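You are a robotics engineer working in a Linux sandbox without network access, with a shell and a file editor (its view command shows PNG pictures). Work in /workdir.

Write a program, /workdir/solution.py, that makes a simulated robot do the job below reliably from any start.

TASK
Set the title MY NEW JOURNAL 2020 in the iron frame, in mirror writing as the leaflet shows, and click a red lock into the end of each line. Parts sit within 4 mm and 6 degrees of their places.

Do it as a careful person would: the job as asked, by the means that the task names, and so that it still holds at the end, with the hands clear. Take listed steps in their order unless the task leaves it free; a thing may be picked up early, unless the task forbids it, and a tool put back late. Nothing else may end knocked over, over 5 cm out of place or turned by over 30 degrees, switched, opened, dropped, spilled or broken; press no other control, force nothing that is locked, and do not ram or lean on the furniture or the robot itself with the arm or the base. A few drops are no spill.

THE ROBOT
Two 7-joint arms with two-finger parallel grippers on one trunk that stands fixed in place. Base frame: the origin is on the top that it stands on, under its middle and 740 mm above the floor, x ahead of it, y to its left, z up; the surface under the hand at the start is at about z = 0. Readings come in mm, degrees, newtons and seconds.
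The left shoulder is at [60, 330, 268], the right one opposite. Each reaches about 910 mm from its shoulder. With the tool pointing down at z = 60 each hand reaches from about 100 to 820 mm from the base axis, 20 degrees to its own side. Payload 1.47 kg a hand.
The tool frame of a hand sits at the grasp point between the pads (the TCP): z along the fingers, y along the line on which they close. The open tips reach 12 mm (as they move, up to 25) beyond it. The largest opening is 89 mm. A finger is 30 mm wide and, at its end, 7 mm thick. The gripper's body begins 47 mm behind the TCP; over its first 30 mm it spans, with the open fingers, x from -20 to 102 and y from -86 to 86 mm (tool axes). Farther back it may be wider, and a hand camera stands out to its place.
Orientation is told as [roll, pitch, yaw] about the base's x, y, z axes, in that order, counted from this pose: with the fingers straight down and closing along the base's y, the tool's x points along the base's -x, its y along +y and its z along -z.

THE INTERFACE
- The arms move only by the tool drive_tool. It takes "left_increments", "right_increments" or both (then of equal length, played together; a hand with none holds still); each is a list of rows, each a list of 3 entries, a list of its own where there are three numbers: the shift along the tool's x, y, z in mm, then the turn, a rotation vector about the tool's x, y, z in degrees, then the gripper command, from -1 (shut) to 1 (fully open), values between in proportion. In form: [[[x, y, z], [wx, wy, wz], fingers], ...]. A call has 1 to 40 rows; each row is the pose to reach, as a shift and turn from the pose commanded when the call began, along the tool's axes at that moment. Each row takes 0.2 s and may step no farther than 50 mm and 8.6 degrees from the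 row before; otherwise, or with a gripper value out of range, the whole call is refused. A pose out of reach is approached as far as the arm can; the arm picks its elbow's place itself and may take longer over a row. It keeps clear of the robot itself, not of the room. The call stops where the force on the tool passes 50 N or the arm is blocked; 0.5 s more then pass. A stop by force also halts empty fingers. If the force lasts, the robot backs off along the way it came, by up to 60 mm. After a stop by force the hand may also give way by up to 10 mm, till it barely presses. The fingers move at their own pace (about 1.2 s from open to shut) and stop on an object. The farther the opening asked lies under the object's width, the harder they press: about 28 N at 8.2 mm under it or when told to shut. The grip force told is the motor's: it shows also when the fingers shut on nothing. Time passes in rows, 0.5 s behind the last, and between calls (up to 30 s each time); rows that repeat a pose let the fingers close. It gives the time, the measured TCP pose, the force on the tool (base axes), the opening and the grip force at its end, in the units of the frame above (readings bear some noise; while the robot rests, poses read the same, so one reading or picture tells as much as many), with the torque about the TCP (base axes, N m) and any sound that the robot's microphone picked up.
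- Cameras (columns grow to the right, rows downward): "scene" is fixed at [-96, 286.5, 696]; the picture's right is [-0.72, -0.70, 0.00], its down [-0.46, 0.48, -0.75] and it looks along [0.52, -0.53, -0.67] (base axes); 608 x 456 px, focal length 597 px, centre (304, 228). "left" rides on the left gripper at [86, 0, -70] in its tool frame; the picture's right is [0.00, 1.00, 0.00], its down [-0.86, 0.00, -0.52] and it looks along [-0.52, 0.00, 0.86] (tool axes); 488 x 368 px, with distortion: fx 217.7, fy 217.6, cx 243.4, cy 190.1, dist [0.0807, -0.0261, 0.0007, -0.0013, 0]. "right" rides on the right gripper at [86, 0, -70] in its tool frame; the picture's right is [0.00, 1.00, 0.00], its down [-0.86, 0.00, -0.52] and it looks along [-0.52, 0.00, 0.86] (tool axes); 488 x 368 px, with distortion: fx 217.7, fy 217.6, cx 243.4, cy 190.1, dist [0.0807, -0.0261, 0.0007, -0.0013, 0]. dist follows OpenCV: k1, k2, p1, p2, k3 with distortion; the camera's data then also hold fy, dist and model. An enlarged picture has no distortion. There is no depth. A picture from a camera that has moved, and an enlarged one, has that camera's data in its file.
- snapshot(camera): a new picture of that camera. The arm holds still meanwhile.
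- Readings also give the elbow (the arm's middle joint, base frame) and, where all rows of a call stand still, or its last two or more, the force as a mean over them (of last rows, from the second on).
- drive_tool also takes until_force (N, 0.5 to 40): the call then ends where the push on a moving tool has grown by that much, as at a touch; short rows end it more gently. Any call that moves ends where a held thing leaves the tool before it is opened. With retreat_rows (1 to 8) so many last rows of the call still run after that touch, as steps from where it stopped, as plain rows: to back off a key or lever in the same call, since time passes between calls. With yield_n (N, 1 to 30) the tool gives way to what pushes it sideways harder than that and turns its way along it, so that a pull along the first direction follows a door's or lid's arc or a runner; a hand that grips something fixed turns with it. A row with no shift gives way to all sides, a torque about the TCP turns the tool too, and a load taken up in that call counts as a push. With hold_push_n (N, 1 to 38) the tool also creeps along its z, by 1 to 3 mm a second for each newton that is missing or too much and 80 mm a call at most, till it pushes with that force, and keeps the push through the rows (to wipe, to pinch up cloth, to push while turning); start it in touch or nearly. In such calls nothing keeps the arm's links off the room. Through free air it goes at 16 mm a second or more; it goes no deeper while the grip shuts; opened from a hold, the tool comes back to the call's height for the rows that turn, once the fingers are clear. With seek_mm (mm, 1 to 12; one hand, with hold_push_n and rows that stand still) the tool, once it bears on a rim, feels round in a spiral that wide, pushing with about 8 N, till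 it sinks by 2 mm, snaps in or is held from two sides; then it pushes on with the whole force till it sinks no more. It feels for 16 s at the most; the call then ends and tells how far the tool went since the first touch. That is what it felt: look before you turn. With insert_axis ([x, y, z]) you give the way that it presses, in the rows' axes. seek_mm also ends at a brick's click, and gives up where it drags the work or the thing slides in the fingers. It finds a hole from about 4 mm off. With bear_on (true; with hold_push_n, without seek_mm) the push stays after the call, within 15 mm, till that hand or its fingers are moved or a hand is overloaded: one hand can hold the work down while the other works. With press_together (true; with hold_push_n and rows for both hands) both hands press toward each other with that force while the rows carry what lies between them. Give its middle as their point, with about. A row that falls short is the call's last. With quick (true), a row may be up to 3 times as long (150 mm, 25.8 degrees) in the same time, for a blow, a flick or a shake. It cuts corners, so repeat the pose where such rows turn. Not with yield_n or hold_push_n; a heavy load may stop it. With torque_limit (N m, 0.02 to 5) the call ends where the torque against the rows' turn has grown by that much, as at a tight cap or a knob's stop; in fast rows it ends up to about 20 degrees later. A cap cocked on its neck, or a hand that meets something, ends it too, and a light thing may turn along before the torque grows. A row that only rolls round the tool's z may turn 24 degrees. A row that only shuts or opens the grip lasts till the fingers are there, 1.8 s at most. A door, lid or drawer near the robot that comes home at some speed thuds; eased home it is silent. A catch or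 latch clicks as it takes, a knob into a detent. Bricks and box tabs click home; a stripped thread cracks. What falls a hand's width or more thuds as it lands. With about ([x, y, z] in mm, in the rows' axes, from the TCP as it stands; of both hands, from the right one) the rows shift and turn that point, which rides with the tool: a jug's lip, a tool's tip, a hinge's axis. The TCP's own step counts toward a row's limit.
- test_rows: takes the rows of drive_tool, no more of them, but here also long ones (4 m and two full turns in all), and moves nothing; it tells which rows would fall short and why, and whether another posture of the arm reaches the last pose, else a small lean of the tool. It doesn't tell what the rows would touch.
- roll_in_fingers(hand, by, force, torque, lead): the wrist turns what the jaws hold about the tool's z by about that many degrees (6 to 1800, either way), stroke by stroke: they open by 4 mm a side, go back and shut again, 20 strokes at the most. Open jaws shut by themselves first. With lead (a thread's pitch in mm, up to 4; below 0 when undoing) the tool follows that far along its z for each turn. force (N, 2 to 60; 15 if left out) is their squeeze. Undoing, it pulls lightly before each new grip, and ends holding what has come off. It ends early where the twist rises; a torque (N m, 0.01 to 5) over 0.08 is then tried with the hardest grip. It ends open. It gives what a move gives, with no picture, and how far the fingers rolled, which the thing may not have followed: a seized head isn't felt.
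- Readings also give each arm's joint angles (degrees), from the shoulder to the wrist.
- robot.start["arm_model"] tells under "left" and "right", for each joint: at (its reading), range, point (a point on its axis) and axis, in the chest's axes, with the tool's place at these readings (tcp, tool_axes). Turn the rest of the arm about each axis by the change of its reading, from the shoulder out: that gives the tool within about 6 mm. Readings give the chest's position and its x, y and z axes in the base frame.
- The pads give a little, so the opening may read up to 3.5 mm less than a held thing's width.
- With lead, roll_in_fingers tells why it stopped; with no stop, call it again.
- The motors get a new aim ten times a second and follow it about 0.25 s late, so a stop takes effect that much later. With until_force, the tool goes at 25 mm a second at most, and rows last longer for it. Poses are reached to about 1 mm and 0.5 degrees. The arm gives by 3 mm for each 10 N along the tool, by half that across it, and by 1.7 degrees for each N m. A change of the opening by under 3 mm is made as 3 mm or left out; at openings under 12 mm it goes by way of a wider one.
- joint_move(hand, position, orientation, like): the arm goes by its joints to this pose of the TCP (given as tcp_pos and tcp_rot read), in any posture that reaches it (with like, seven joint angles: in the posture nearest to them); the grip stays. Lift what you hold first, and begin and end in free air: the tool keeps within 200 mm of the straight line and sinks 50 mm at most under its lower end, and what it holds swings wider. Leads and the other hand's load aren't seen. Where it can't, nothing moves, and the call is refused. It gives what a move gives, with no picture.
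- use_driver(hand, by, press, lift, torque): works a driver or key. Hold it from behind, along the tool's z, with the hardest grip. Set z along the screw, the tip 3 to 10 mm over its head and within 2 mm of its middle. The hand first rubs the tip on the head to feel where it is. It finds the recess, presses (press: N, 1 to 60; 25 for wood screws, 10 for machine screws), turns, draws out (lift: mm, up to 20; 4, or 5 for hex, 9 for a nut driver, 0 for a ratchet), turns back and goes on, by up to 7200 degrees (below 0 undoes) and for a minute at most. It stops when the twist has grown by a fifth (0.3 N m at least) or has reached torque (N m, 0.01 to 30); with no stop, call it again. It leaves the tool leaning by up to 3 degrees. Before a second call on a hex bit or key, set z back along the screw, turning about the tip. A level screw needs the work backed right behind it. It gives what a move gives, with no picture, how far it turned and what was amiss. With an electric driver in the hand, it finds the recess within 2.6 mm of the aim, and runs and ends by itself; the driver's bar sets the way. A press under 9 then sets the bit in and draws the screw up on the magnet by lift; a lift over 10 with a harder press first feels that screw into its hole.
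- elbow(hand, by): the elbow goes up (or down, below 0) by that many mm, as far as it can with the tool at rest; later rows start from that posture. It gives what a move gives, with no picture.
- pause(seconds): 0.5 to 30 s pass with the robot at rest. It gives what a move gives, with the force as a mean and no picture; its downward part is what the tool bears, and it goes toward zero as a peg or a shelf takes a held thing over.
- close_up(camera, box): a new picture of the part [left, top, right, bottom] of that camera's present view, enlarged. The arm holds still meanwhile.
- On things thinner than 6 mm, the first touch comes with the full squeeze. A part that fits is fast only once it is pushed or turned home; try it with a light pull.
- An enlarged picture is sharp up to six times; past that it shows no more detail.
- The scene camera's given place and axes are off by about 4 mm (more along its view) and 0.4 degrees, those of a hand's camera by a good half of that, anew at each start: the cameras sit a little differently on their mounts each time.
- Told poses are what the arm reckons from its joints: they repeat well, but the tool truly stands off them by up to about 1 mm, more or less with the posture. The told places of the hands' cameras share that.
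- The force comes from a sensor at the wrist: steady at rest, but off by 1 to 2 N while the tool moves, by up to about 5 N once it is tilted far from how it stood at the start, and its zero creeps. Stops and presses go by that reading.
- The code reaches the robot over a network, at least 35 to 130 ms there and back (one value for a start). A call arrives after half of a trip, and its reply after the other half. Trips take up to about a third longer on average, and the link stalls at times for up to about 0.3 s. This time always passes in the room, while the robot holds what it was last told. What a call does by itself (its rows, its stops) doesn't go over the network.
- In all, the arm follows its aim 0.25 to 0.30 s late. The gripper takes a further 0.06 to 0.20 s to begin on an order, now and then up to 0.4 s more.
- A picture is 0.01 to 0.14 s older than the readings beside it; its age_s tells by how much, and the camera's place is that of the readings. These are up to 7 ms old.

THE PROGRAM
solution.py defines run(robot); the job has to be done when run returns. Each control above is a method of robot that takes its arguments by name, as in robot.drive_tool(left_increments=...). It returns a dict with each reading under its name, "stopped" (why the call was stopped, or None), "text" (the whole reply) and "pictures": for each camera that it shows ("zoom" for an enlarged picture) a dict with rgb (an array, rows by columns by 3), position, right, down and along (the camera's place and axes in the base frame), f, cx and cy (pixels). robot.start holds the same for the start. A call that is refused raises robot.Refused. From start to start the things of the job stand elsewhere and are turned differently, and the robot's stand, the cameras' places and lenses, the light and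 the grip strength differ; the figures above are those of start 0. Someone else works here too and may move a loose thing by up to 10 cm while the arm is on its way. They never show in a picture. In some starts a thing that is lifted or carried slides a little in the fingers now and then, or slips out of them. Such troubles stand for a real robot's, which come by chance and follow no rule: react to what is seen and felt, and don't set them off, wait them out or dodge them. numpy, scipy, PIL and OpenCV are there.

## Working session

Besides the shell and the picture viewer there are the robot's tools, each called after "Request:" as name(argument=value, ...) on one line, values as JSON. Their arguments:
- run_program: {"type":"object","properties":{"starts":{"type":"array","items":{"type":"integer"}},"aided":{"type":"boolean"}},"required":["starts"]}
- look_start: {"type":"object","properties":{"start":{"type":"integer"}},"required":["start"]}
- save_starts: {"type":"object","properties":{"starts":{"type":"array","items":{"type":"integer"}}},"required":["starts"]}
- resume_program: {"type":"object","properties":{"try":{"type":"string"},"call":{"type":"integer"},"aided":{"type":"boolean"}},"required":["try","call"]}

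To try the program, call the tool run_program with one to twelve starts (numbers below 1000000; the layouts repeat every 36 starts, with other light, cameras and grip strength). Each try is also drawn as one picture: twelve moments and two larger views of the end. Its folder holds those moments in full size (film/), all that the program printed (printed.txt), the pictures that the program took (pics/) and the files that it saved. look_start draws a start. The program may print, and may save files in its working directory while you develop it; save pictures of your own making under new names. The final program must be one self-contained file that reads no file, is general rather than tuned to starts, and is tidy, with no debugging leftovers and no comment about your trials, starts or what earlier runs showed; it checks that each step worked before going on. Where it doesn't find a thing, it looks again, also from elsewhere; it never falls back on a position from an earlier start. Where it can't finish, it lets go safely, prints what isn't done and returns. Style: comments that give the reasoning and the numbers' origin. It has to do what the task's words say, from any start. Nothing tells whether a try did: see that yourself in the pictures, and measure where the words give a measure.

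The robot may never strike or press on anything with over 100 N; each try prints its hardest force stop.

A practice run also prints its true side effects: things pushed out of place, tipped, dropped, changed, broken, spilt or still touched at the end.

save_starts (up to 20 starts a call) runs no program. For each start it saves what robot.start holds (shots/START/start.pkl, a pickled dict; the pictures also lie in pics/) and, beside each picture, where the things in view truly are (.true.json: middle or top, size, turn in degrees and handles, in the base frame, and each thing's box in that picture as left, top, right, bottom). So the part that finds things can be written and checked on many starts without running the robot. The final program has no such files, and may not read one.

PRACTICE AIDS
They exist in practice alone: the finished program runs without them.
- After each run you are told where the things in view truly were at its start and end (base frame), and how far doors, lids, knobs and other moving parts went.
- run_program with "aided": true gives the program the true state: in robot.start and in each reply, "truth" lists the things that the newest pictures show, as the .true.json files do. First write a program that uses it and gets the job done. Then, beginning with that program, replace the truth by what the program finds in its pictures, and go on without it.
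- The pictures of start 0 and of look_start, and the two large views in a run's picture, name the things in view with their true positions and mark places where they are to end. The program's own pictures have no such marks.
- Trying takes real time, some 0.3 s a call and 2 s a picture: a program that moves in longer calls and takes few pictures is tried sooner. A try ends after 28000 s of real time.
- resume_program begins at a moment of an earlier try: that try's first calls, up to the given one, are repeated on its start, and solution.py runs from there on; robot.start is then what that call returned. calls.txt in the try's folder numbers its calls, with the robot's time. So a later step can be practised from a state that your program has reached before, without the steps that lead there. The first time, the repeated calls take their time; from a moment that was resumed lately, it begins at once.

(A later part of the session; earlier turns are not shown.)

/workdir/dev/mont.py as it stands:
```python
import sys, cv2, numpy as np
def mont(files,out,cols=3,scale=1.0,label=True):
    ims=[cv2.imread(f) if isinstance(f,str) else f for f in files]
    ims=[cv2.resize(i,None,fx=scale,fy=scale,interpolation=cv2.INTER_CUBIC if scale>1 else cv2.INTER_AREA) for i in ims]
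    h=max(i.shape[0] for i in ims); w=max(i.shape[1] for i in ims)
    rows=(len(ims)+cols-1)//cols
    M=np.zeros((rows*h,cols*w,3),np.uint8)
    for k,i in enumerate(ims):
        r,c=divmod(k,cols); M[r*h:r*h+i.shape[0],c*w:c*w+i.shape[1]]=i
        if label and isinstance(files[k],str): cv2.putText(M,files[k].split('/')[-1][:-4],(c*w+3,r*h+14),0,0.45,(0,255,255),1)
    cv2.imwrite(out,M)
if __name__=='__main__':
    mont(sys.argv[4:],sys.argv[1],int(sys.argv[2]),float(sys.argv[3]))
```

View /workdir/v/a.png

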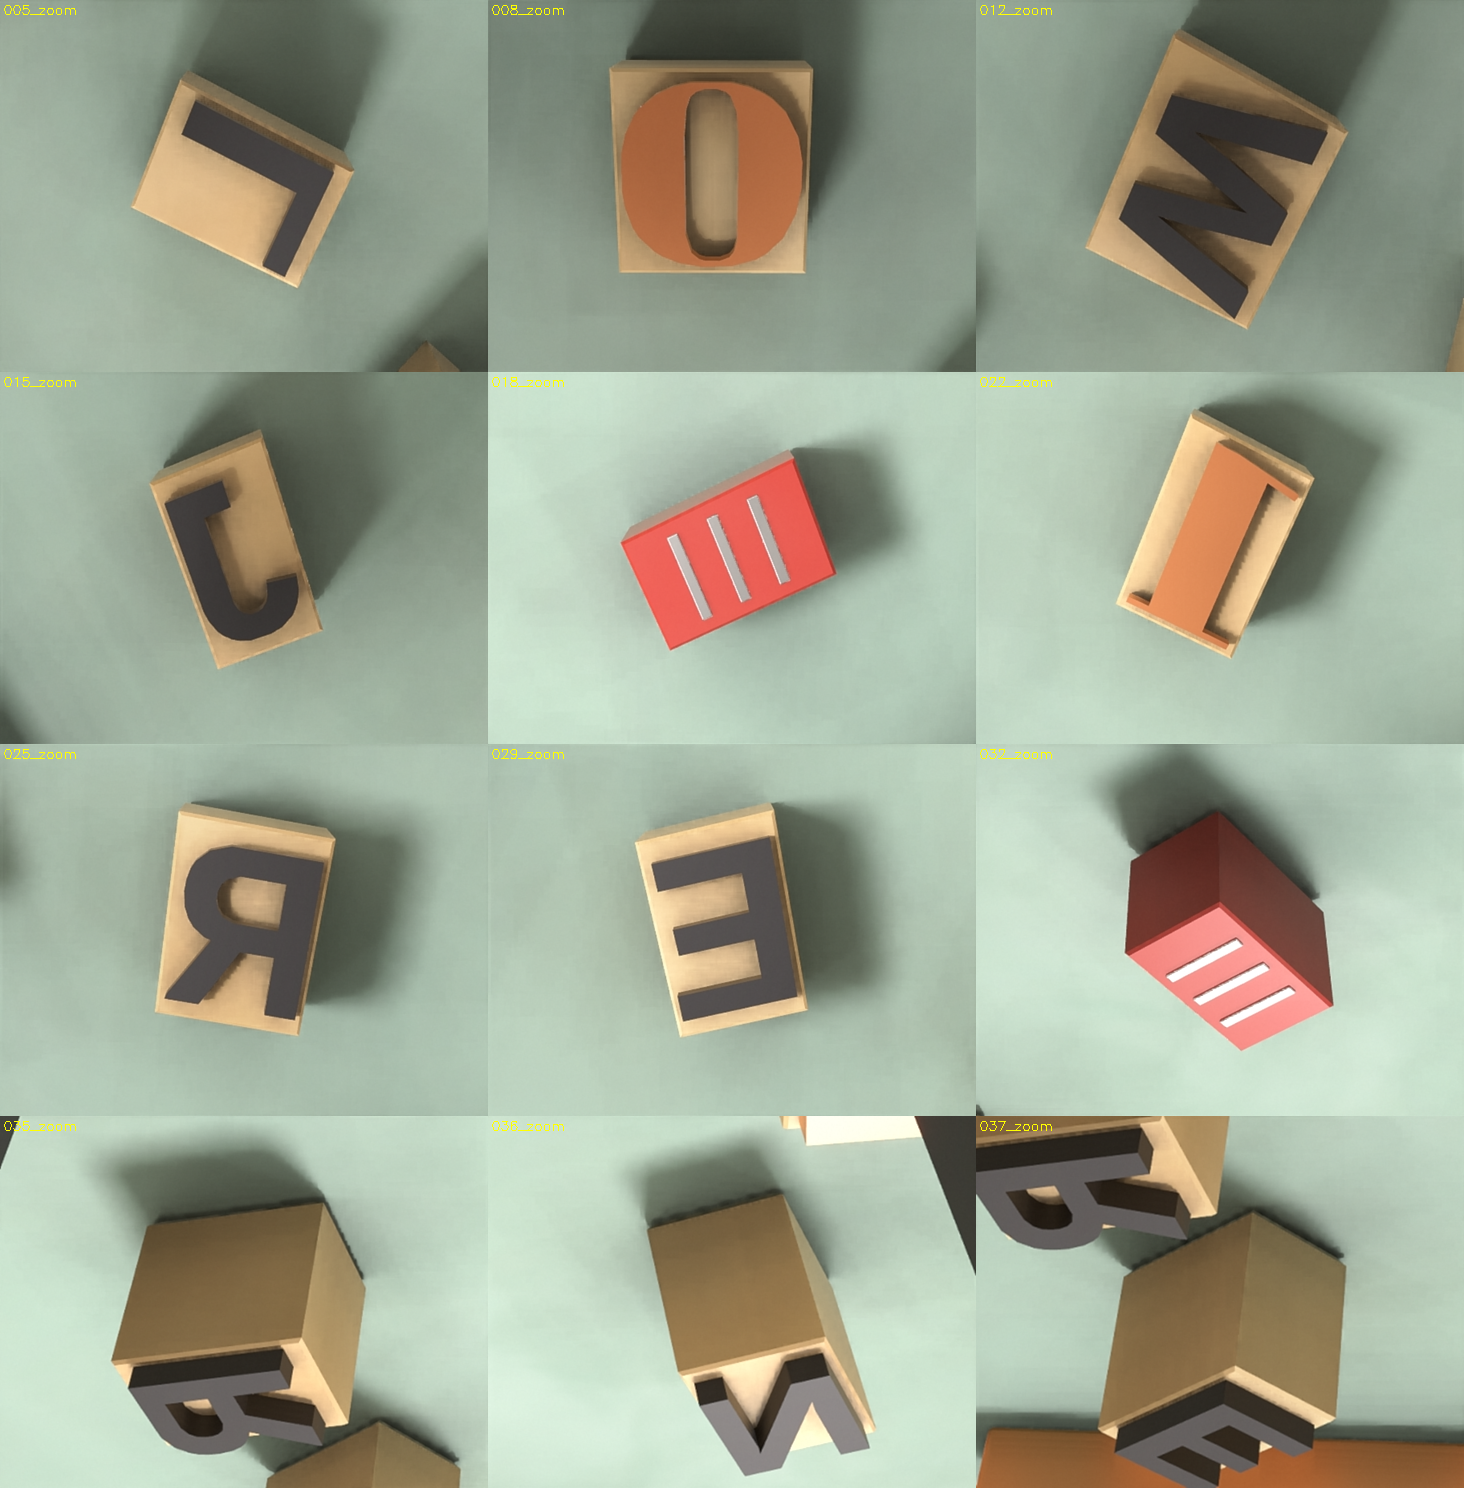

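View /workdir/v/b.png

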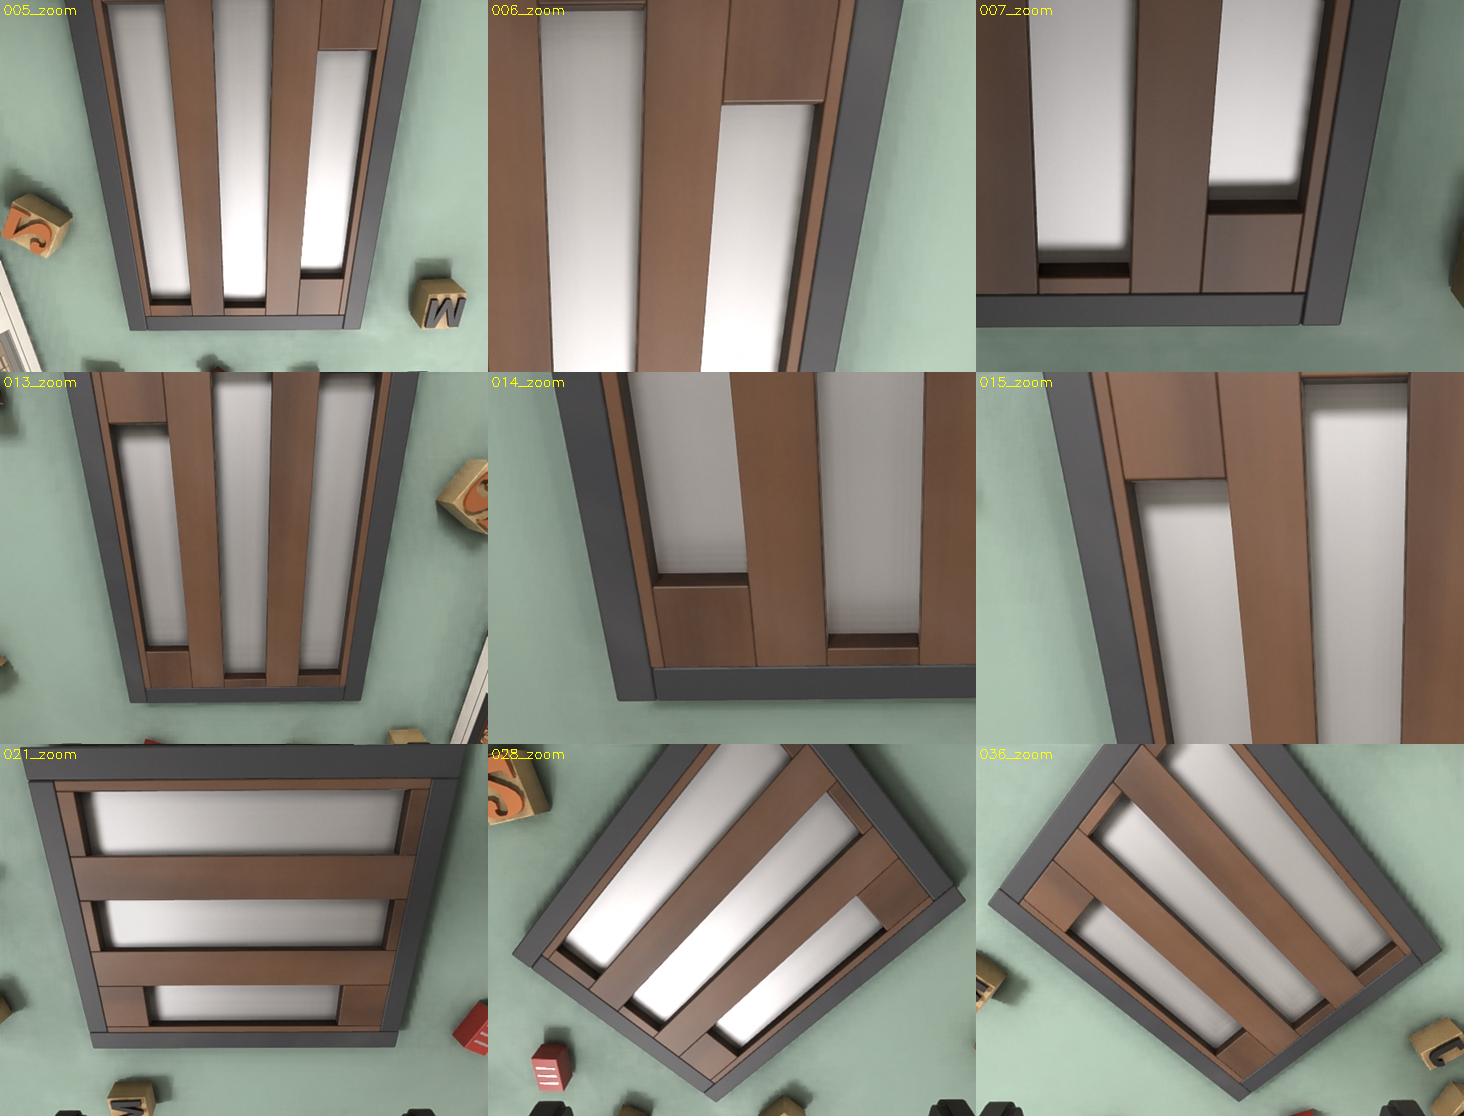

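View /workdir/v/leaf.png

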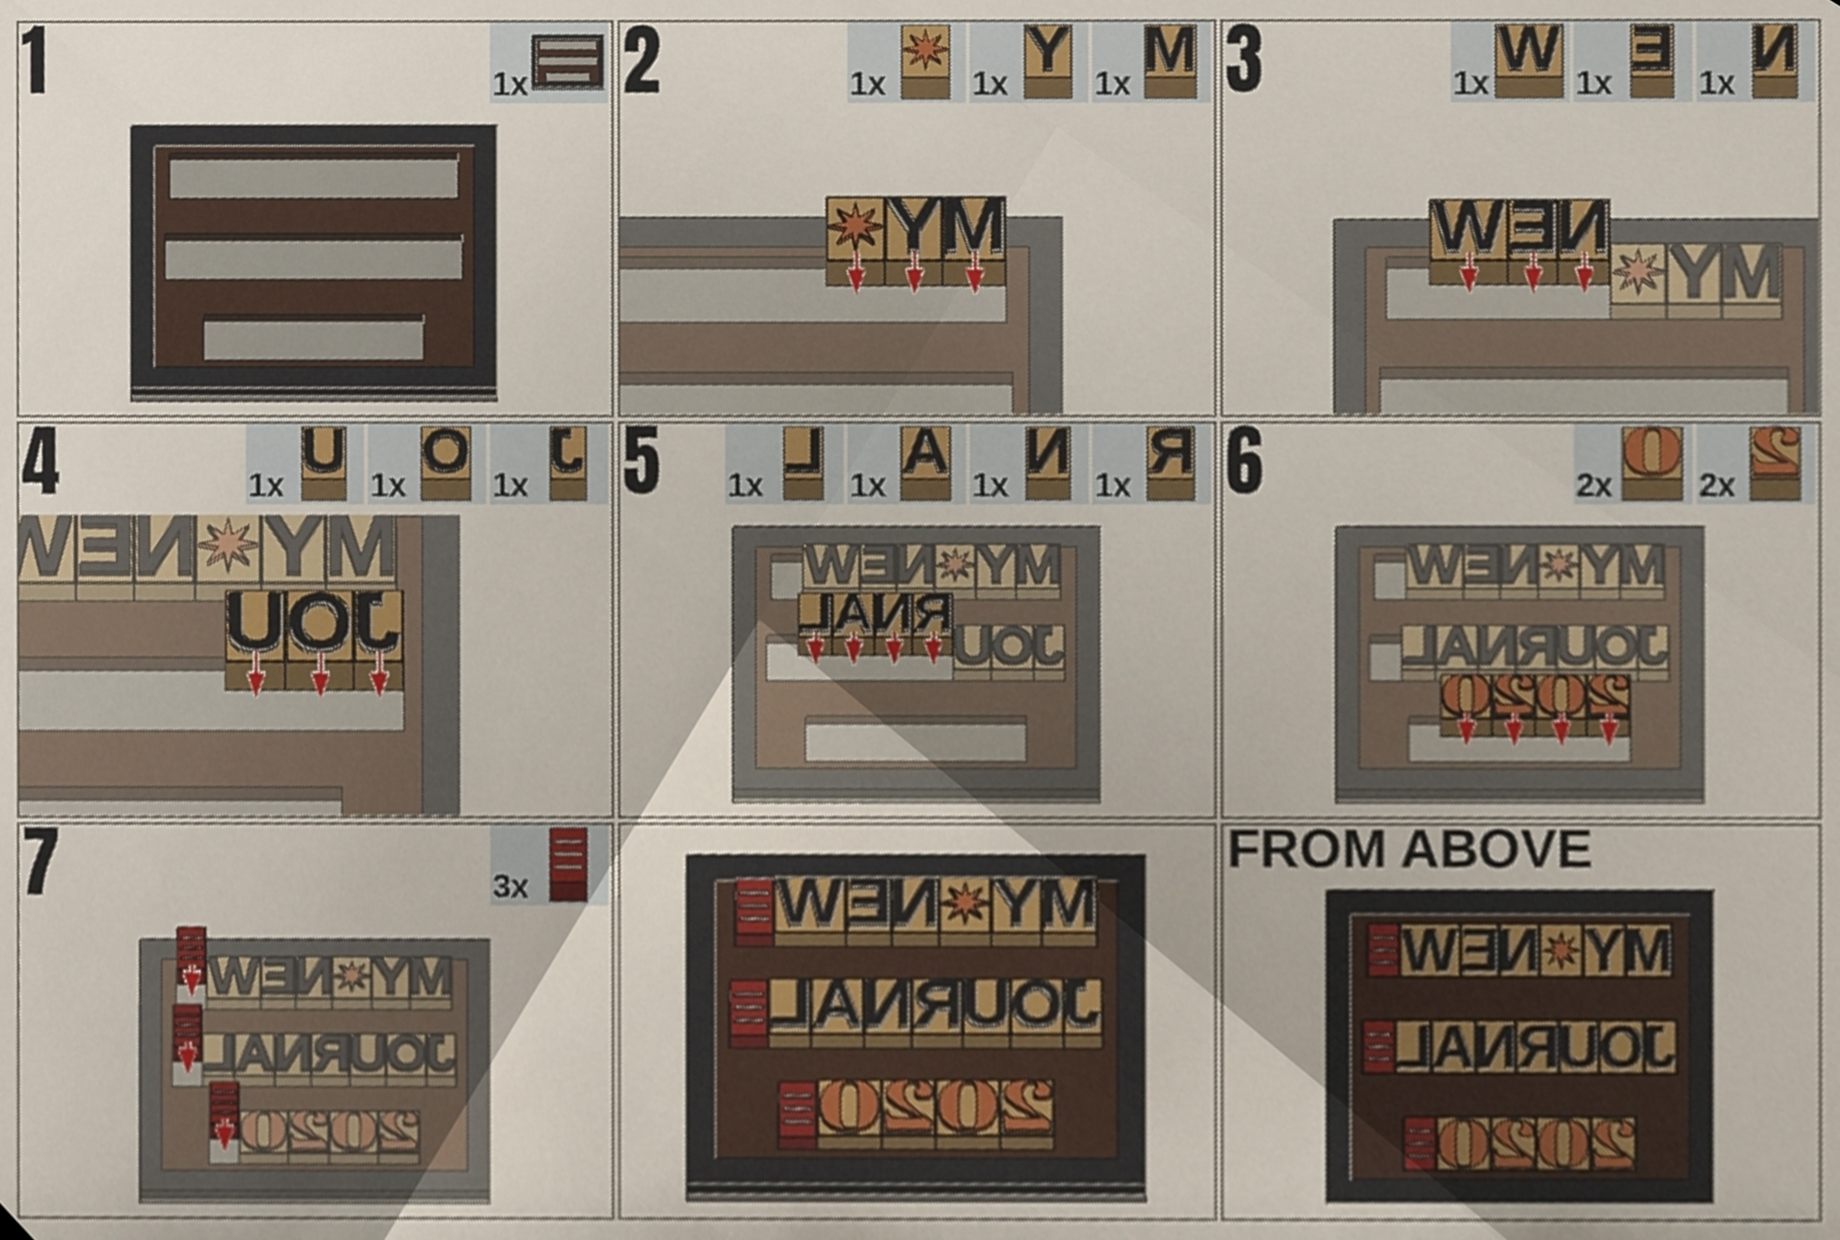

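```bash
cd /workdir; cat > dev/xlib2.py <<'EOF'
import numpy as np, cv2, pickle, json, time
from scipy.spatial.transform import Rotation as Rot
R0=np.diag([-1.,1,-1])
def rot(rpy): return Rot.from_euler('xyz',rpy,degrees=True).as_matrix()@R0
def planar(h,p,yaw):
    sg=-1 if h=='left' else 1
    d=np.array(p,float)-[60,-330*sg,268]; az=np.degrees(np.arctan2(d[1],d[0]))
    r=np.hypot(d[0],d[1])-76; z=d[2]+246.9
    a=np.hypot(293,52.5); b=np.hypot(342.5,77.5); D=np.hypot(r,z)
    al=np.degrees(np.arctan2(52.5,293)); be=np.degrees(np.arctan2(77.5,342.5))
    q2=np.degrees(np.arctan2(r,z)-np.arccos((a*a+D*D-b*b)/(2*a*D)))-al
    q4=180-np.degrees(np.arccos((a*a+b*b-D*D)/(2*a*b)))+al+be
    q7=(180-(yaw-az)+180)%360-180
    return [sg*az,q2,0,q4,0,180-q2-q4,sg*q7]
class X:
    def __init__(s,robot,h,g=1.):
        s.r=robot; s.st=robot.start; s.h=h; s.g=g; s.sync()
    def sync(s): s.p=np.array(s.st[s.h+'_tcp_pos']); s.R=rot(s.st[s.h+'_tcp_rot'])
    def show(s,tag=''):
        st=s.st;h=s.h
        print(tag,'|t',st['time_s'],st[h+'_tcp_pos'],st[h+'_tcp_rot'],'F',st[h+'_force'],'T',st[h+'_ft_torque'],'w',st[h+'_gripper_width'],st[h+'_grip_force'],'stop',st['stopped'],{k:v for k,v in st.items() if 'sound' in k or 'heard' in k})
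    def go(s,p,rpy=None,g=None,step=40,turn=8,hold=0,tag='',**kw):
        R=s.R if rpy is None else rot(rpy)
        if g is not None: s.g=g
        p=np.array(p,float); d=s.R.T@(p-s.p); w=Rot.from_matrix(s.R.T@R).as_rotvec(degrees=True)
        n=int(max(1,np.ceil(np.linalg.norm(d)/step),np.ceil(np.linalg.norm(w)/turn)))
        rows=[[(d*k/n).tolist(),(w*k/n).tolist(),s.g] for k in range(1,n+1)]; rows+=[rows[-1]]*hold
        s.st=s.r.drive_tool(**{s.h+'_increments':rows},**kw)
        if s.st['stopped'] or kw.get('hold_push_n'):
            m=np.array(s.st[s.h+'_tcp_pos']); u=p-s.p; L=np.linalg.norm(u)
            s.p=s.p+u/L*((m-s.p)@u/L) if L>0 and not kw.get('hold_push_n') else m
        else: s.p=p; s.R=R
        s.show('%s go %s'%(tag,np.round(p,1)))
        return s.st
    def jm(s,p,yaw):
        s.st=s.r.joint_move(hand=s.h,position=[float(v) for v in p],orientation=[0,0,float(yaw)],like=[float(v) for v in planar(s.h,p,yaw)])
        s.p=np.array(p,float); s.R=rot([0,0,yaw]); s.show('jm')
    def pause(s,t=0.5,show=True):
        s.st=s.r.pause(seconds=t)
        if show: s.show(' pause')
    def zoom(s,P,rad):
        p=np.array(s.st[s.h+'_tcp_pos']);Ra=rot(s.st[s.h+'_tcp_rot']); c=p+Ra@np.array([86,0,-70.])
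        A=Ra@np.array([[0,1,0],[-.8552,0,-.5182],[-.5182,0,.8552]]).T
        v=A.T@(np.array(P,float)-c); u=217.7*v[:2]/v[2]+[243.4,190.1]; r=217.7*rad/v[2]
        box=[max(0,u[0]-r*1.326),max(0,u[1]-r),min(488,u[0]+r*1.326),min(368,u[1]+r)]
        return s.r.close_up(camera=s.h,box=[float(b) for b in box])
    def snap(s): return s.r.snapshot(camera=s.h)
def G(w): return w/44.5-1
EOF
cat dev/xlib2.py > solution.py; cat >> solution.py <<'EOF'
def run(robot):
    x=X(robot,'right'); l=X(robot,'left'); l.jm([330,400,300],180)
    def pick(b,yaw,w,zt):
        u=np.array([np.cos(np.radians(yaw)),np.sin(np.radians(yaw))]); off=max(0,16-w/2)
        p=np.array(b,float)-u*off
        x.jm([*p,110],yaw); x.go([*p,75],g=G(42)); x.pause(show=False); x.snap(); x.zoom([*b,15],40)
        x.go([*p,zt],step=8,until_force=5); x.pause(show=False); x.zoom([*b,15],40)
        x.go([*p,zt],g=-1); x.pause(); x.zoom([*b,15],40)
        x.go([*p,110]); x.pause(); x.snap(); x.zoom([*b,90],40)
        return off
    off=pick((250,-290),2,23,35)
    t=np.array([422,-434.7+3+off])
    x.jm([*t,110],-90); x.go([*t,56],step=20); x.pause(); x.snap(); x.zoom([422,-425,22],35)
    x.go([*t,42],step=0.7,until_force=4,tag='down'); print(x.st['text']); x.pause(); x.zoom([422,-425,20],35)
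EOF
```

```text
(no output)
```

Request:
run_program(starts=[4])

```text
start 4: the program ran to its end; ended at 31 s after 24 calls; force stops 0; side effects: type is still touched; picture: runs/011_start4/film.png
truly, at the start (base frame, mm): iron type frame middle [375.0, -370.0, 9.0], turned -90.0 degrees; letter m block middle [250.0, -290.0, 12.0], turned 2.0 degrees; letter y block middle [541.0, -693.0, 12.0], turned 106.0 degrees; star block middle [146.0, -470.0, 12.0], turned -14.0 degrees; letter n block middle [318.0, -131.0, 12.0], turned -150.0 degrees; letter e block middle [424.0, -85.0, 12.0], turned -45.0 degrees; letter w block middle [403.0, -587.0, 12.0], turned 116.0 degrees; letter j block middle [418.0, -524.0, 12.0], turned -99.0 degrees; letter o block middle [104.0, -208.0, 12.0], turned 153.0 degrees; letter u block middle [473.0, -607.0, 12.0], turned -31.0 degrees; letter r block middle [439.0, -143.0, 12.0], turned -74.0 degrees; letter n block middle [260.0, -134.0, 12.0], turned 145.0 degrees; letter a block middle [493.0, -515.0, 12.0], turned -176.0 degrees; letter l block middle [284.0, -603.0, 12.0], turned -77.0 degrees; figure two block middle [494.0, -345.0, 12.0], turned 56.0 degrees; figure nought block middle [199.0, -438.0, 12.0], turned -53.0 degrees
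truly, at the end (base frame, mm): iron type frame middle [375.0, -370.0, 9.0], turned -90.0 degrees; letter m block middle [422.0, -433.0, 20.0], turned -90.0 degrees; letter y block middle [541.0, -693.0, 12.0], turned 106.0 degrees; star block middle [146.0, -470.0, 12.0], turned -14.0 degrees; letter n block middle [318.0, -131.0, 12.0], turned -150.0 degrees; letter e block middle [424.0, -85.0, 12.0], turned -45.0 degrees; letter w block middle [403.0, -587.0, 12.0], turned 116.0 degrees; letter j block middle [418.0, -524.0, 12.0], turned -99.0 degrees; letter o block middle [104.0, -208.0, 12.0], turned 153.0 degrees; letter u block middle [473.0, -607.0, 12.0], turned -31.0 degrees; letter r block middle [439.0, -143.0, 12.0], turned -74.0 degrees; letter n block middle [260.0, -134.0, 12.0], turned 145.0 degrees; letter a block middle [493.0, -515.0, 12.0], turned -176.0 degrees; figure two block middle [494.0, -345.0, 12.0], turned 56.0 degrees; figure nought block middle [199.0, -438.0, 12.0], turned -53.0 degrees; figure two block middle [324.0, -205.0, 12.0], turned -168.0 degrees
jm |t 3.1 [329.3, 400.3, 300.1] [0.1, 0.1, 179.9] F [-0.2, 0.0, 0.1] T [0.01, -0.02, -0.01] w 88.8 0.1 stop None {}
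jm |t 9.3 [244.9, -289.8, 110.2] [0.0, 0.0, 1.9] F [0.2, 0.0, 0.0] T [0.01, 0.03, 0.0] w 88.8 0.0 stop None {}
 go [ 245.5 -290.2   75. ] |t 10.8 [245.6, -290.1, 74.9] [0.0, 0.1, 1.9] F [0.0, -0.1, 0.4] T [0.01, 0.0, 0.01] w 42.2 0.1 stop None {}
 go [ 245.5 -290.2   35. ] |t 14.7 [245.1, -289.9, 34.9] [0.1, 0.1, 1.9] F [0.0, -0.1, 0.3] T [0.01, 0.0, 0.0] w 42.2 0.1 stop None {}
 go [ 245.5 -290.2   35. ] |t 17.3 [245.2, -290.0, 35.0] [0.1, 0.0, 1.9] F [0.0, 0.1, 0.3] T [-0.02, 0.01, 0.01] w 25.9 27.8 stop None {}
 pause |t 18.3 [245.2, -290.0, 35.0] [0.1, 0.0, 1.9] F [0.0, -0.2, 0.2] T [0.03, 0.01, 0.01] w 25.9 28.2 stop None {}
 go [ 245.5 -290.2  110. ] |t 19.4 [245.6, -290.5, 110.1] [0.0, 0.0, 1.8] F [0.4, 0.1, -0.1] T [-0.01, 0.06, -0.01] w 25.9 28.4 stop None {}
 pause |t 20.5 [244.9, -289.7, 110.0] [0.0, 0.0, 1.9] F [0.2, 0.0, -0.3] T [0.0, 0.03, -0.01] w 25.9 28.1 stop None {}
jm |t 22.8 [422.0, -427.1, 109.5] [0.1, 0.2, -90.1] F [0.1, -0.1, -0.1] T [0.01, 0.02, 0.0] w 25.9 27.5 stop None {}
 go [ 422.  -427.2   56. ] |t 24.0 [421.6, -427.0, 56.0] [0.1, 0.2, -90.0] F [0.2, 0.2, 0.1] T [-0.04, 0.03, 0.0] w 25.9 27.7 stop None {}
 pause |t 25.1 [421.6, -427.1, 56.3] [0.1, 0.2, -90.0] F [0.2, 0.0, -0.1] T [-0.01, 0.03, 0.01] w 25.9 27.2 stop None {}
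down go [ 422.  -427.2   42. ] |t 29.8 [421.9, -427.2, 42.8] [0.1, 0.2, -90.0] F [0.2, 0.2, 1.4] T [-0.04, 0.02, 0.0] w 25.9 27.7 stop None {}
time_s: 29.8
left_tcp_pos: [329.7, 400.0, 300.2]
left_tcp_rot: [0.1, 0.1, 179.8]
left_force: [-0.1, -0.1, 0.2]
left_ft_torque: [0.02, -0.02, 0.0]
left_gripper_width: 88.8
left_grip_force: 0.0
left_joint angles: [-14.1, -40.0, -0.3, 139.4, -0.1, 80.6, -14.6]
left_elbow: [-84.0, 293.9, 525.9]
right_tcp_pos: [421.9, -427.2, 42.8]
right_tcp_rot: [0.1, 0.2, -90.0]
right_force: [0.2, 0.2, 1.4]
right_ft_torque: [-0.04, 0.02, 0.0]
right_gripper_width: 25.9
right_grip_force: 27.7
right_joint angles: [-13.9, 3.6, -1.2, 148.7, 0.6, 27.5, -105.6]
right_elbow: [129.0, -348.0, 556.8]
right joints allow a turn about the tool's z of: [280.0, -70.0]
chest position: [0.1, 0.0, 268.1]
chest axes: [[1.0, 0.0, 0.0], [0.0, 1.0, 0.0], [0.0, 0.0, 1.0]]
 pause |t 30.8 [421.9, -427.2, 42.8] [0.1, 0.2, -90.0] F [0.2, 0.1, 2.0] T [-0.03, 0.0, 0.0] w 25.9 28.2 stop None {}
```

```bash
cd /workdir; ls runs/011_start4/pics; cat runs/011_start4/calls.txt | cut -c1-150; python3 dev/mont.py v/a.png 3 1 runs/011_start4/pics/0[012][1-9]_{zoom,right}.png runs/011_start4/pics/0[12]0_{zoom,right}.png 2>&1 | tail -1; python3 dev/mont.py v/a.png 3 1 $(ls runs/011_start4/pics/*.png | grep -v 000_)
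```

```text
000_left.json
000_left.png
000_right.json
000_right.png
000_scene.json
000_scene.png
006_right.json
006_right.png
007_zoom.json
007_zoom.png
011_zoom.json
011_zoom.png
014_zoom.json
014_zoom.png
018_right.json
018_right.png
019_zoom.json
019_zoom.png
023_right.json
023_right.png
024_zoom.json
024_zoom.png
028_zoom.json
028_zoom.png
1 3.1 s joint_move
2 9.3 s joint_move
3 10.8 s drive_tool
4 11.9 s pause
5 11.9 s snapshot
6 12.0 s close_up
7 14.7 s drive_tool
8 15.8 s pause
9 15.8 s close_up
10 17.3 s drive_tool
11 18.3 s pause
12 18.4 s close_up
13 19.4 s drive_tool
14 20.5 s pause
15 20.5 s snapshot
16 20.6 s close_up
17 22.8 s joint_move
18 24.0 s drive_tool
19 25.1 s pause
20 25.1 s snapshot
21 25.2 s close_up
22 29.8 s drive_tool
23 30.8 s pause
24 30.9 s close_up
```

View /workdir/v/a.png

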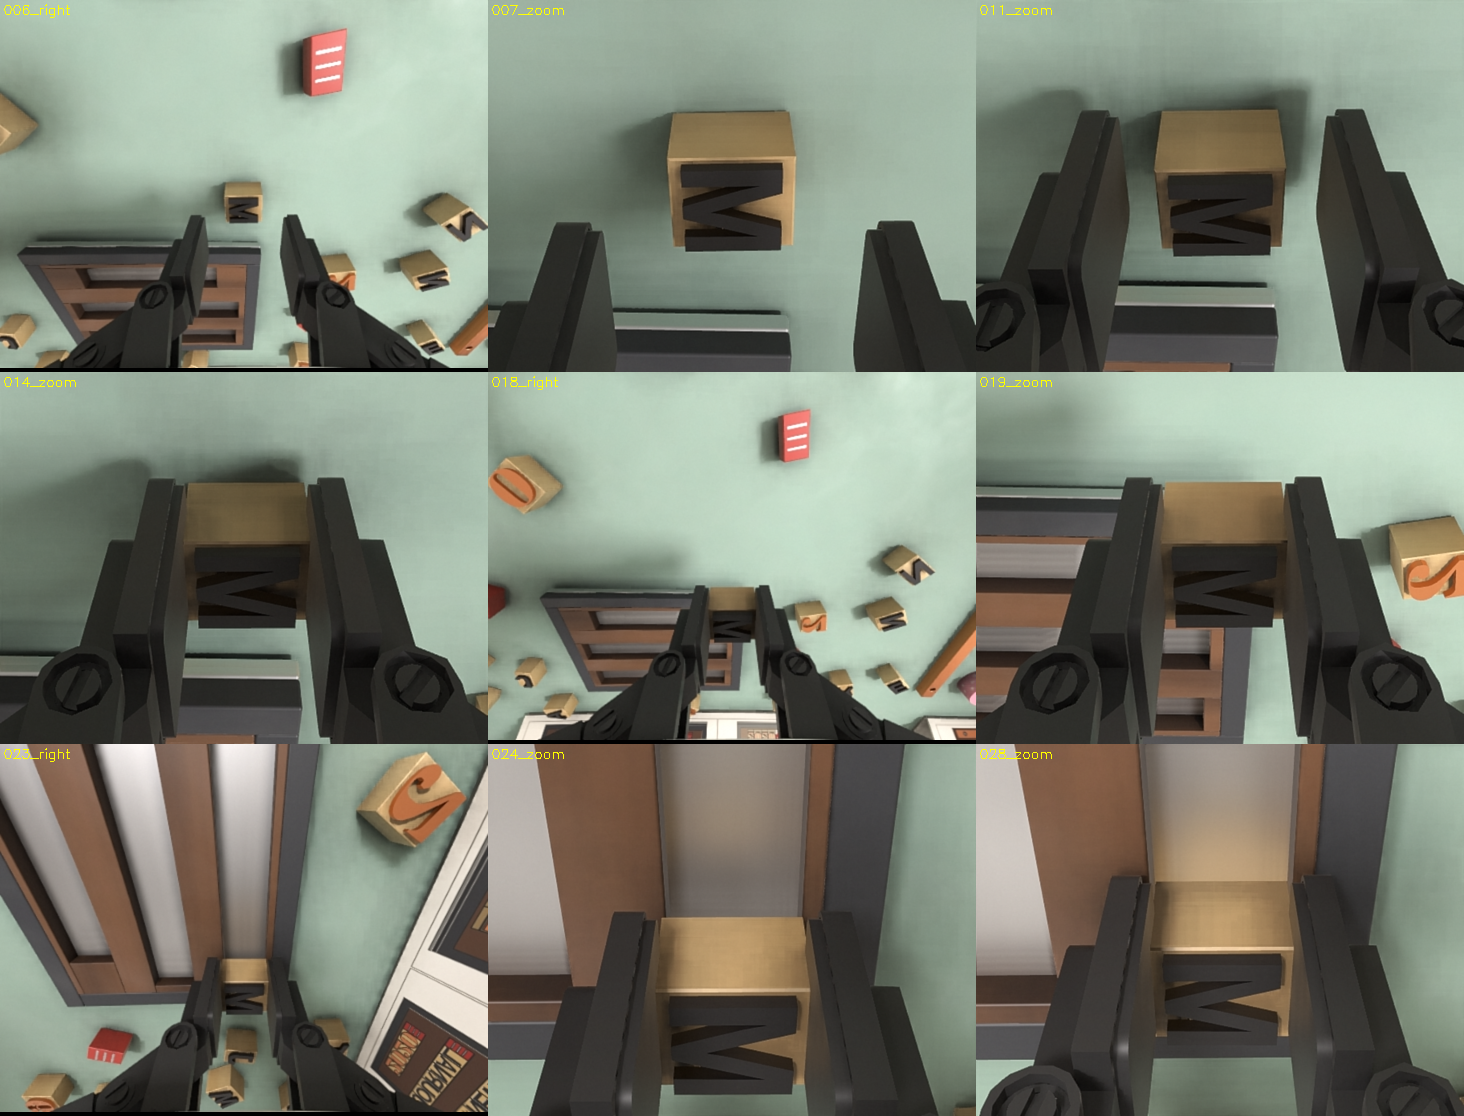

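```bash
cd /workdir; cat dev/xlib2.py > solution.py; cat >> solution.py <<'EOF'
def run(robot):
    robot.start=robot.pause(seconds=0.5)
    x=X(robot,'right',g=-1); x.p=np.array([422,-427.2,42.8]); x.R=rot([0,0,-90])
    def pick(b,yaw,w,zt):
        u=np.array([np.cos(np.radians(yaw)),np.sin(np.radians(yaw))]); off=max(0,16-w/2)
        p=np.array(b,float)-u*off
        x.jm([*p,110],yaw); x.go([*p,75],g=G(42)); 
        x.go([*p,zt],step=8,until_force=5); 
        x.go([*p,zt],g=-1); x.zoom([*b,15],40)
        x.go([*p,110]); 
        return off
    x.go([422,-427.2,44]); x.pause()
    x.go([422,-437,44],step=0.5,until_force=3,tag='slide'); x.pause(); x.zoom([422,-425,20],35)
    x.go(x.p+[0,-4,0],step=0.4,until_force=6,tag='push'); x.pause(); x.zoom([422,-425,20],35)
    x.go(x.p+[0,1.5,0]); x.pause()
    x.go(x.p,g=G(34)); x.pause(); x.zoom([422,-425,20],35)
    x.go([*x.p[:2],110])
    off=pick((393,-217),-138,16,34)
    t=np.array([422,-370+76.2-8-1+off])
    x.jm([*t,110],-90); x.go([*t,55],step=20); x.pause(); x.snap(); x.zoom([422,t[1]-off,22],35)
    x.go([*t,39],step=0.7,until_force=4,tag='down'); x.pause(); x.zoom([422,t[1]-off,20],35)
    for k in range(8):
        x.go(x.p+[0,0,-1],tag='press'); print([l for l in x.st['text'].split('\n') if 'oun' in l or 'lick' in l])
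        if x.st['right_force'][2]>35: break
    x.pause(); x.zoom([422,t[1]-off,20],35)
EOF
```

```text
(no output)
```

Request:
resume_program(try="011_start4", call=23)

```text
start 4: the program ran to its end; ended at 70 s after 39 calls; force stops 0; side effects: type quoin0 is still touched; picture: runs/012_start4/film.png
truly, at the start (base frame, mm): iron type frame middle [375.0, -370.0, 9.0], turned -90.0 degrees; letter m block middle [250.0, -290.0, 12.0], turned 2.0 degrees; letter y block middle [541.0, -693.0, 12.0], turned 106.0 degrees; star block middle [146.0, -470.0, 12.0], turned -14.0 degrees; letter n block middle [318.0, -131.0, 12.0], turned -150.0 degrees; letter e block middle [424.0, -85.0, 12.0], turned -45.0 degrees; letter w block middle [403.0, -587.0, 12.0], turned 116.0 degrees; letter j block middle [418.0, -524.0, 12.0], turned -99.0 degrees; letter o block middle [104.0, -208.0, 12.0], turned 153.0 degrees; letter u block middle [473.0, -607.0, 12.0], turned -31.0 degrees; letter r block middle [439.0, -143.0, 12.0], turned -74.0 degrees; letter n block middle [260.0, -134.0, 12.0], turned 145.0 degrees; letter a block middle [493.0, -515.0, 12.0], turned -176.0 degrees; letter l block middle [284.0, -603.0, 12.0], turned -77.0 degrees; figure two block middle [494.0, -345.0, 12.0], turned 56.0 degrees; figure nought block middle [199.0, -438.0, 12.0], turned -53.0 degrees
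truly, at the end (base frame, mm): iron type frame middle [375.0, -370.0, 9.0], turned -90.0 degrees; letter m block middle [422.0, -433.0, 20.0], turned -90.0 degrees; letter y block middle [541.0, -693.0, 12.0], turned 106.0 degrees; letter n block middle [318.0, -131.0, 12.0], turned -150.0 degrees; letter e block middle [424.0, -85.0, 12.0], turned -45.0 degrees; letter o block middle [104.0, -208.0, 12.0], turned 153.0 degrees; letter u block middle [473.0, -607.0, 12.0], turned -31.0 degrees; letter r block middle [439.0, -143.0, 12.0], turned -74.0 degrees; letter n block middle [260.0, -134.0, 12.0], turned 145.0 degrees; letter a block middle [493.0, -515.0, 12.0], turned -176.0 degrees; figure two block middle [494.0, -345.0, 12.0], turned 56.0 degrees; figure nought block middle [199.0, -438.0, 12.0], turned -53.0 degrees; figure two block middle [324.0, -205.0, 12.0], turned -168.0 degrees; red line lock middle [422.0, -303.0, 19.0], turned -90.0 degrees; red line lock middle [162.0, -251.0, 10.0], turned -79.0 degrees; figure one block middle [479.0, -215.0, 12.0], turned -100.0 degrees
|t 51.2 [399.0, -211.4, 34.0] [-0.1, -0.1, -138.0] F [-0.1, 0.1, 0.1] T [-0.02, -0.02, 0.01] w 42.2 0.0 stop None {}
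 go [ 398.9 -211.6   34. ] |t 52.6 [398.7, -211.5, 33.8] [-0.1, -0.1, -138.0] F [0.1, -0.1, 0.4] T [-0.01, 0.02, 0.0] w 25.9 27.8 stop None {}
 go [ 398.9 -211.6  110. ] |t 53.6 [398.7, -211.7, 109.7] [0.0, -0.1, -138.0] F [0.5, 0.1, 0.1] T [-0.02, 0.07, 0.0] w 25.9 27.7 stop None {}
jm |t 55.6 [421.7, -294.7, 110.1] [0.0, 0.1, -90.3] F [0.1, 0.3, -0.3] T [-0.05, 0.02, 0.0] w 25.9 27.7 stop None {}
 go [ 422.  -294.8   55. ] |t 56.8 [421.8, -294.8, 54.4] [-0.1, 0.1, -90.3] F [-0.2, 0.1, -0.4] T [-0.01, -0.03, 0.0] w 25.9 27.8 stop None {}
 pause |t 57.9 [422.0, -294.6, 55.1] [0.0, 0.1, -90.3] F [0.2, 0.0, -0.2] T [0.0, 0.02, 0.0] w 25.9 27.9 stop None {}
down go [ 422.  -294.8   39. ] |t 61.1 [422.2, -294.7, 48.6] [0.0, 0.0, -90.2] F [0.2, 0.0, 0.0] T [-0.01, 0.03, 0.0] w 25.9 27.4 stop stopped in row 13 (right hand): the force on the tool changed by as much as was asked; the commanded pose now lies on the row's line, as far along as the tool got {}
 pause |t 62.2 [422.2, -294.7, 48.7] [0.0, 0.0, -90.2] F [-0.3, -0.1, 0.0] T [0.01, -0.01, 0.0] w 25.9 27.8 stop None {}
press go [ 422.  -294.8   47.6] |t 63.1 [421.9, -294.8, 47.4] [0.0, 0.0, -90.2] F [-0.1, 0.1, -0.1] T [-0.02, 0.01, 0.0] w 25.9 27.9 stop None {}
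[]
press go [ 422.  -294.8   46.6] |t 63.9 [422.2, -294.8, 46.3] [0.0, 0.0, -90.2] F [0.1, 0.2, 0.0] T [-0.02, 0.01, 0.01] w 25.9 27.8 stop None {}
[]
press go [ 422.  -294.8   45.6] |t 64.7 [422.2, -294.8, 46.5] [0.0, 0.0, -90.2] F [0.3, 0.0, 0.1] T [0.0, 0.05, 0.01] w 25.9 27.5 stop None {}
[]
press go [ 422.  -294.8   44.6] |t 65.5 [422.1, -294.2, 44.8] [0.0, 0.1, -90.1] F [-0.1, 0.7, 0.2] T [0.01, 0.0, 0.0] w 25.9 28.3 stop None {}
[]
press go [ 422.  -294.8   43.6] |t 66.3 [422.1, -294.3, 43.7] [0.0, 0.0, -90.2] F [0.1, 0.5, 0.1] T [0.0, 0.02, 0.0] w 25.9 27.7 stop None {}
[]
press go [ 422.  -294.8   42.6] |t 67.1 [422.0, -294.2, 42.9] [0.0, 0.0, -90.2] F [0.2, 0.3, 0.7] T [-0.01, 0.03, 0.01] w 25.9 28.0 stop None {}
[]
press go [ 422.  -294.8   41.6] |t 67.9 [422.1, -294.2, 42.8] [0.0, 0.0, -90.2] F [-0.7, 0.3, 2.7] T [-0.06, 0.04, 0.0] w 25.9 28.1 stop None {}
[]
press go [ 422.  -294.8   40.6] |t 68.7 [422.1, -294.3, 42.8] [0.1, 0.0, -90.1] F [-1.0, 1.5, 4.8] T [-0.02, 0.04, 0.0] w 25.9 27.5 stop None {}
[]
 pause |t 69.8 [422.1, -294.3, 42.8] [0.1, 0.0, -90.1] F [-0.8, 1.4, 4.7] T [-0.02, 0.06, 0.0] w 25.9 28.0 stop None {}
```

```bash
cd /workdir; cut -c1-230 runs/012_start4/printed.txt | head -24; python3 dev/mont.py v/a.png 3 1 $(ls runs/012_start4/pics/*.png | grep -v 000_ | tail -9)
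```

```text
 go [ 422.  -427.2   44. ] |t 32.7 [421.8, -427.4, 42.9] [0.1, 0.2, -90.0] F [0.3, 0.1, 0.6] T [-0.02, 0.01, 0.01] w 25.9 28.0 stop None {}
 pause |t 33.8 [421.9, -427.4, 42.9] [0.1, 0.2, -90.0] F [-0.2, 0.0, 0.5] T [0.0, -0.01, 0.0] w 25.9 28.1 stop None {}
slide go [ 422. -437.   44.] |t 35.5 [422.0, -428.2, 42.9] [0.1, 0.3, -90.0] F [0.2, 1.0, 0.4] T [-0.02, 0.01, 0.02] w 25.9 28.2 stop stopped in row 6 (right hand): the force on the tool changed by as much as was asked; the comman
 pause |t 36.5 [422.0, -428.2, 42.9] [0.1, 0.2, -90.0] F [0.3, 0.4, 0.4] T [0.0, 0.01, 0.01] w 25.9 27.9 stop None {}
push go [ 422.  -432.2   44. ] |t 38.9 [421.9, -428.4, 42.9] [0.1, 0.5, -89.7] F [-0.1, 0.4, 0.4] T [0.03, -0.01, -0.01] w 25.9 27.2 stop stopped in row 8 (right hand): the force on the tool changed by as much as was asked; the co
 pause |t 39.9 [421.9, -428.0, 42.9] [0.1, -0.2, -90.1] F [0.3, 1.4, 0.2] T [0.03, -0.01, 0.02] w 25.9 28.1 stop None {}
 go [ 422.  -426.9   44. ] |t 40.8 [422.0, -426.5, 43.0] [0.1, -0.2, -90.2] F [0.0, 0.0, 0.2] T [-0.02, -0.02, 0.0] w 25.9 27.6 stop None {}
 pause |t 41.8 [422.0, -426.4, 43.0] [0.1, -0.2, -90.2] F [0.1, 0.1, 0.3] T [-0.03, -0.01, 0.0] w 25.9 28.5 stop None {}
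 go [ 422.  -426.9   44. ] |t 43.0 [421.9, -426.4, 42.9] [0.1, -0.2, -90.2] F [0.0, 0.0, 0.3] T [-0.01, 0.0, 0.0] w 34.0 0.1 stop None {}
 pause |t 44.1 [421.9, -426.4, 42.9] [0.1, -0.2, -90.2] F [0.0, 0.1, 0.1] T [-0.01, 0.0, 0.0] w 34.0 0.0 stop None {}
 go [ 422.  -426.9  110. ] |t 45.2 [421.8, -427.0, 109.3] [0.1, 0.0, -90.2] F [0.1, 0.1, -0.3] T [-0.02, 0.01, 0.0] w 34.0 0.0 stop None {}
jm |t 47.6 [398.7, -210.9, 109.9] [0.0, -0.1, -138.0] F [0.1, 0.0, -0.1] T [0.0, 0.01, 0.0] w 34.0 0.1 stop None {}
 go [ 398.9 -211.6   75. ] |t 48.9 [398.8, -211.8, 75.2] [0.0, -0.1, -138.0] F [0.1, 0.0, 0.2] T [0.01, 0.01, 0.0] w 42.2 0.1 stop None {}
 go [ 398.9 -211.6   34. ] |t 51.2 [399.0, -211.4, 34.0] [-0.1, -0.1, -138.0] F [-0.1, 0.1, 0.1] T [-0.02, -0.02, 0.01] w 42.2 0.0 stop None {}
 go [ 398.9 -211.6   34. ] |t 52.6 [398.7, -211.5, 33.8] [-0.1, -0.1, -138.0] F [0.1, -0.1, 0.4] T [-0.01, 0.02, 0.0] w 25.9 27.8 stop None {}
 go [ 398.9 -211.6  110. ] |t 53.6 [398.7, -211.7, 109.7] [0.0, -0.1, -138.0] F [0.5, 0.1, 0.1] T [-0.02, 0.07, 0.0] w 25.9 27.7 stop None {}
jm |t 55.6 [421.7, -294.7, 110.1] [0.0, 0.1, -90.3] F [0.1, 0.3, -0.3] T [-0.05, 0.02, 0.0] w 25.9 27.7 stop None {}
 go [ 422.  -294.8   55. ] |t 56.8 [421.8, -294.8, 54.4] [-0.1, 0.1, -90.3] F [-0.2, 0.1, -0.4] T [-0.01, -0.03, 0.0] w 25.9 27.8 stop None {}
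 pause |t 57.9 [422.0, -294.6, 55.1] [0.0, 0.1, -90.3] F [0.2, 0.0, -0.2] T [0.0, 0.02, 0.0] w 25.9 27.9 stop None {}
down go [ 422.  -294.8   39. ] |t 61.1 [422.2, -294.7, 48.6] [0.0, 0.0, -90.2] F [0.2, 0.0, 0.0] T [-0.01, 0.03, 0.0] w 25.9 27.4 stop stopped in row 13 (right hand): the force on the tool changed by as much as was asked; the comm
 pause |t 62.2 [422.2, -294.7, 48.7] [0.0, 0.0, -90.2] F [-0.3, -0.1, 0.0] T [0.01, -0.01, 0.0] w 25.9 27.8 stop None {}
press go [ 422.  -294.8   47.6] |t 63.1 [421.9, -294.8, 47.4] [0.0, 0.0, -90.2] F [-0.1, 0.1, -0.1] T [-0.02, 0.01, 0.0] w 25.9 27.9 stop None {}
[]
press go [ 422.  -294.8   46.6] |t 63.9 [422.2, -294.8, 46.3] [0.0, 0.0, -90.2] F [0.1, 0.2, 0.0] T [-0.02, 0.01, 0.01] w 25.9 27.8 stop None {}
```

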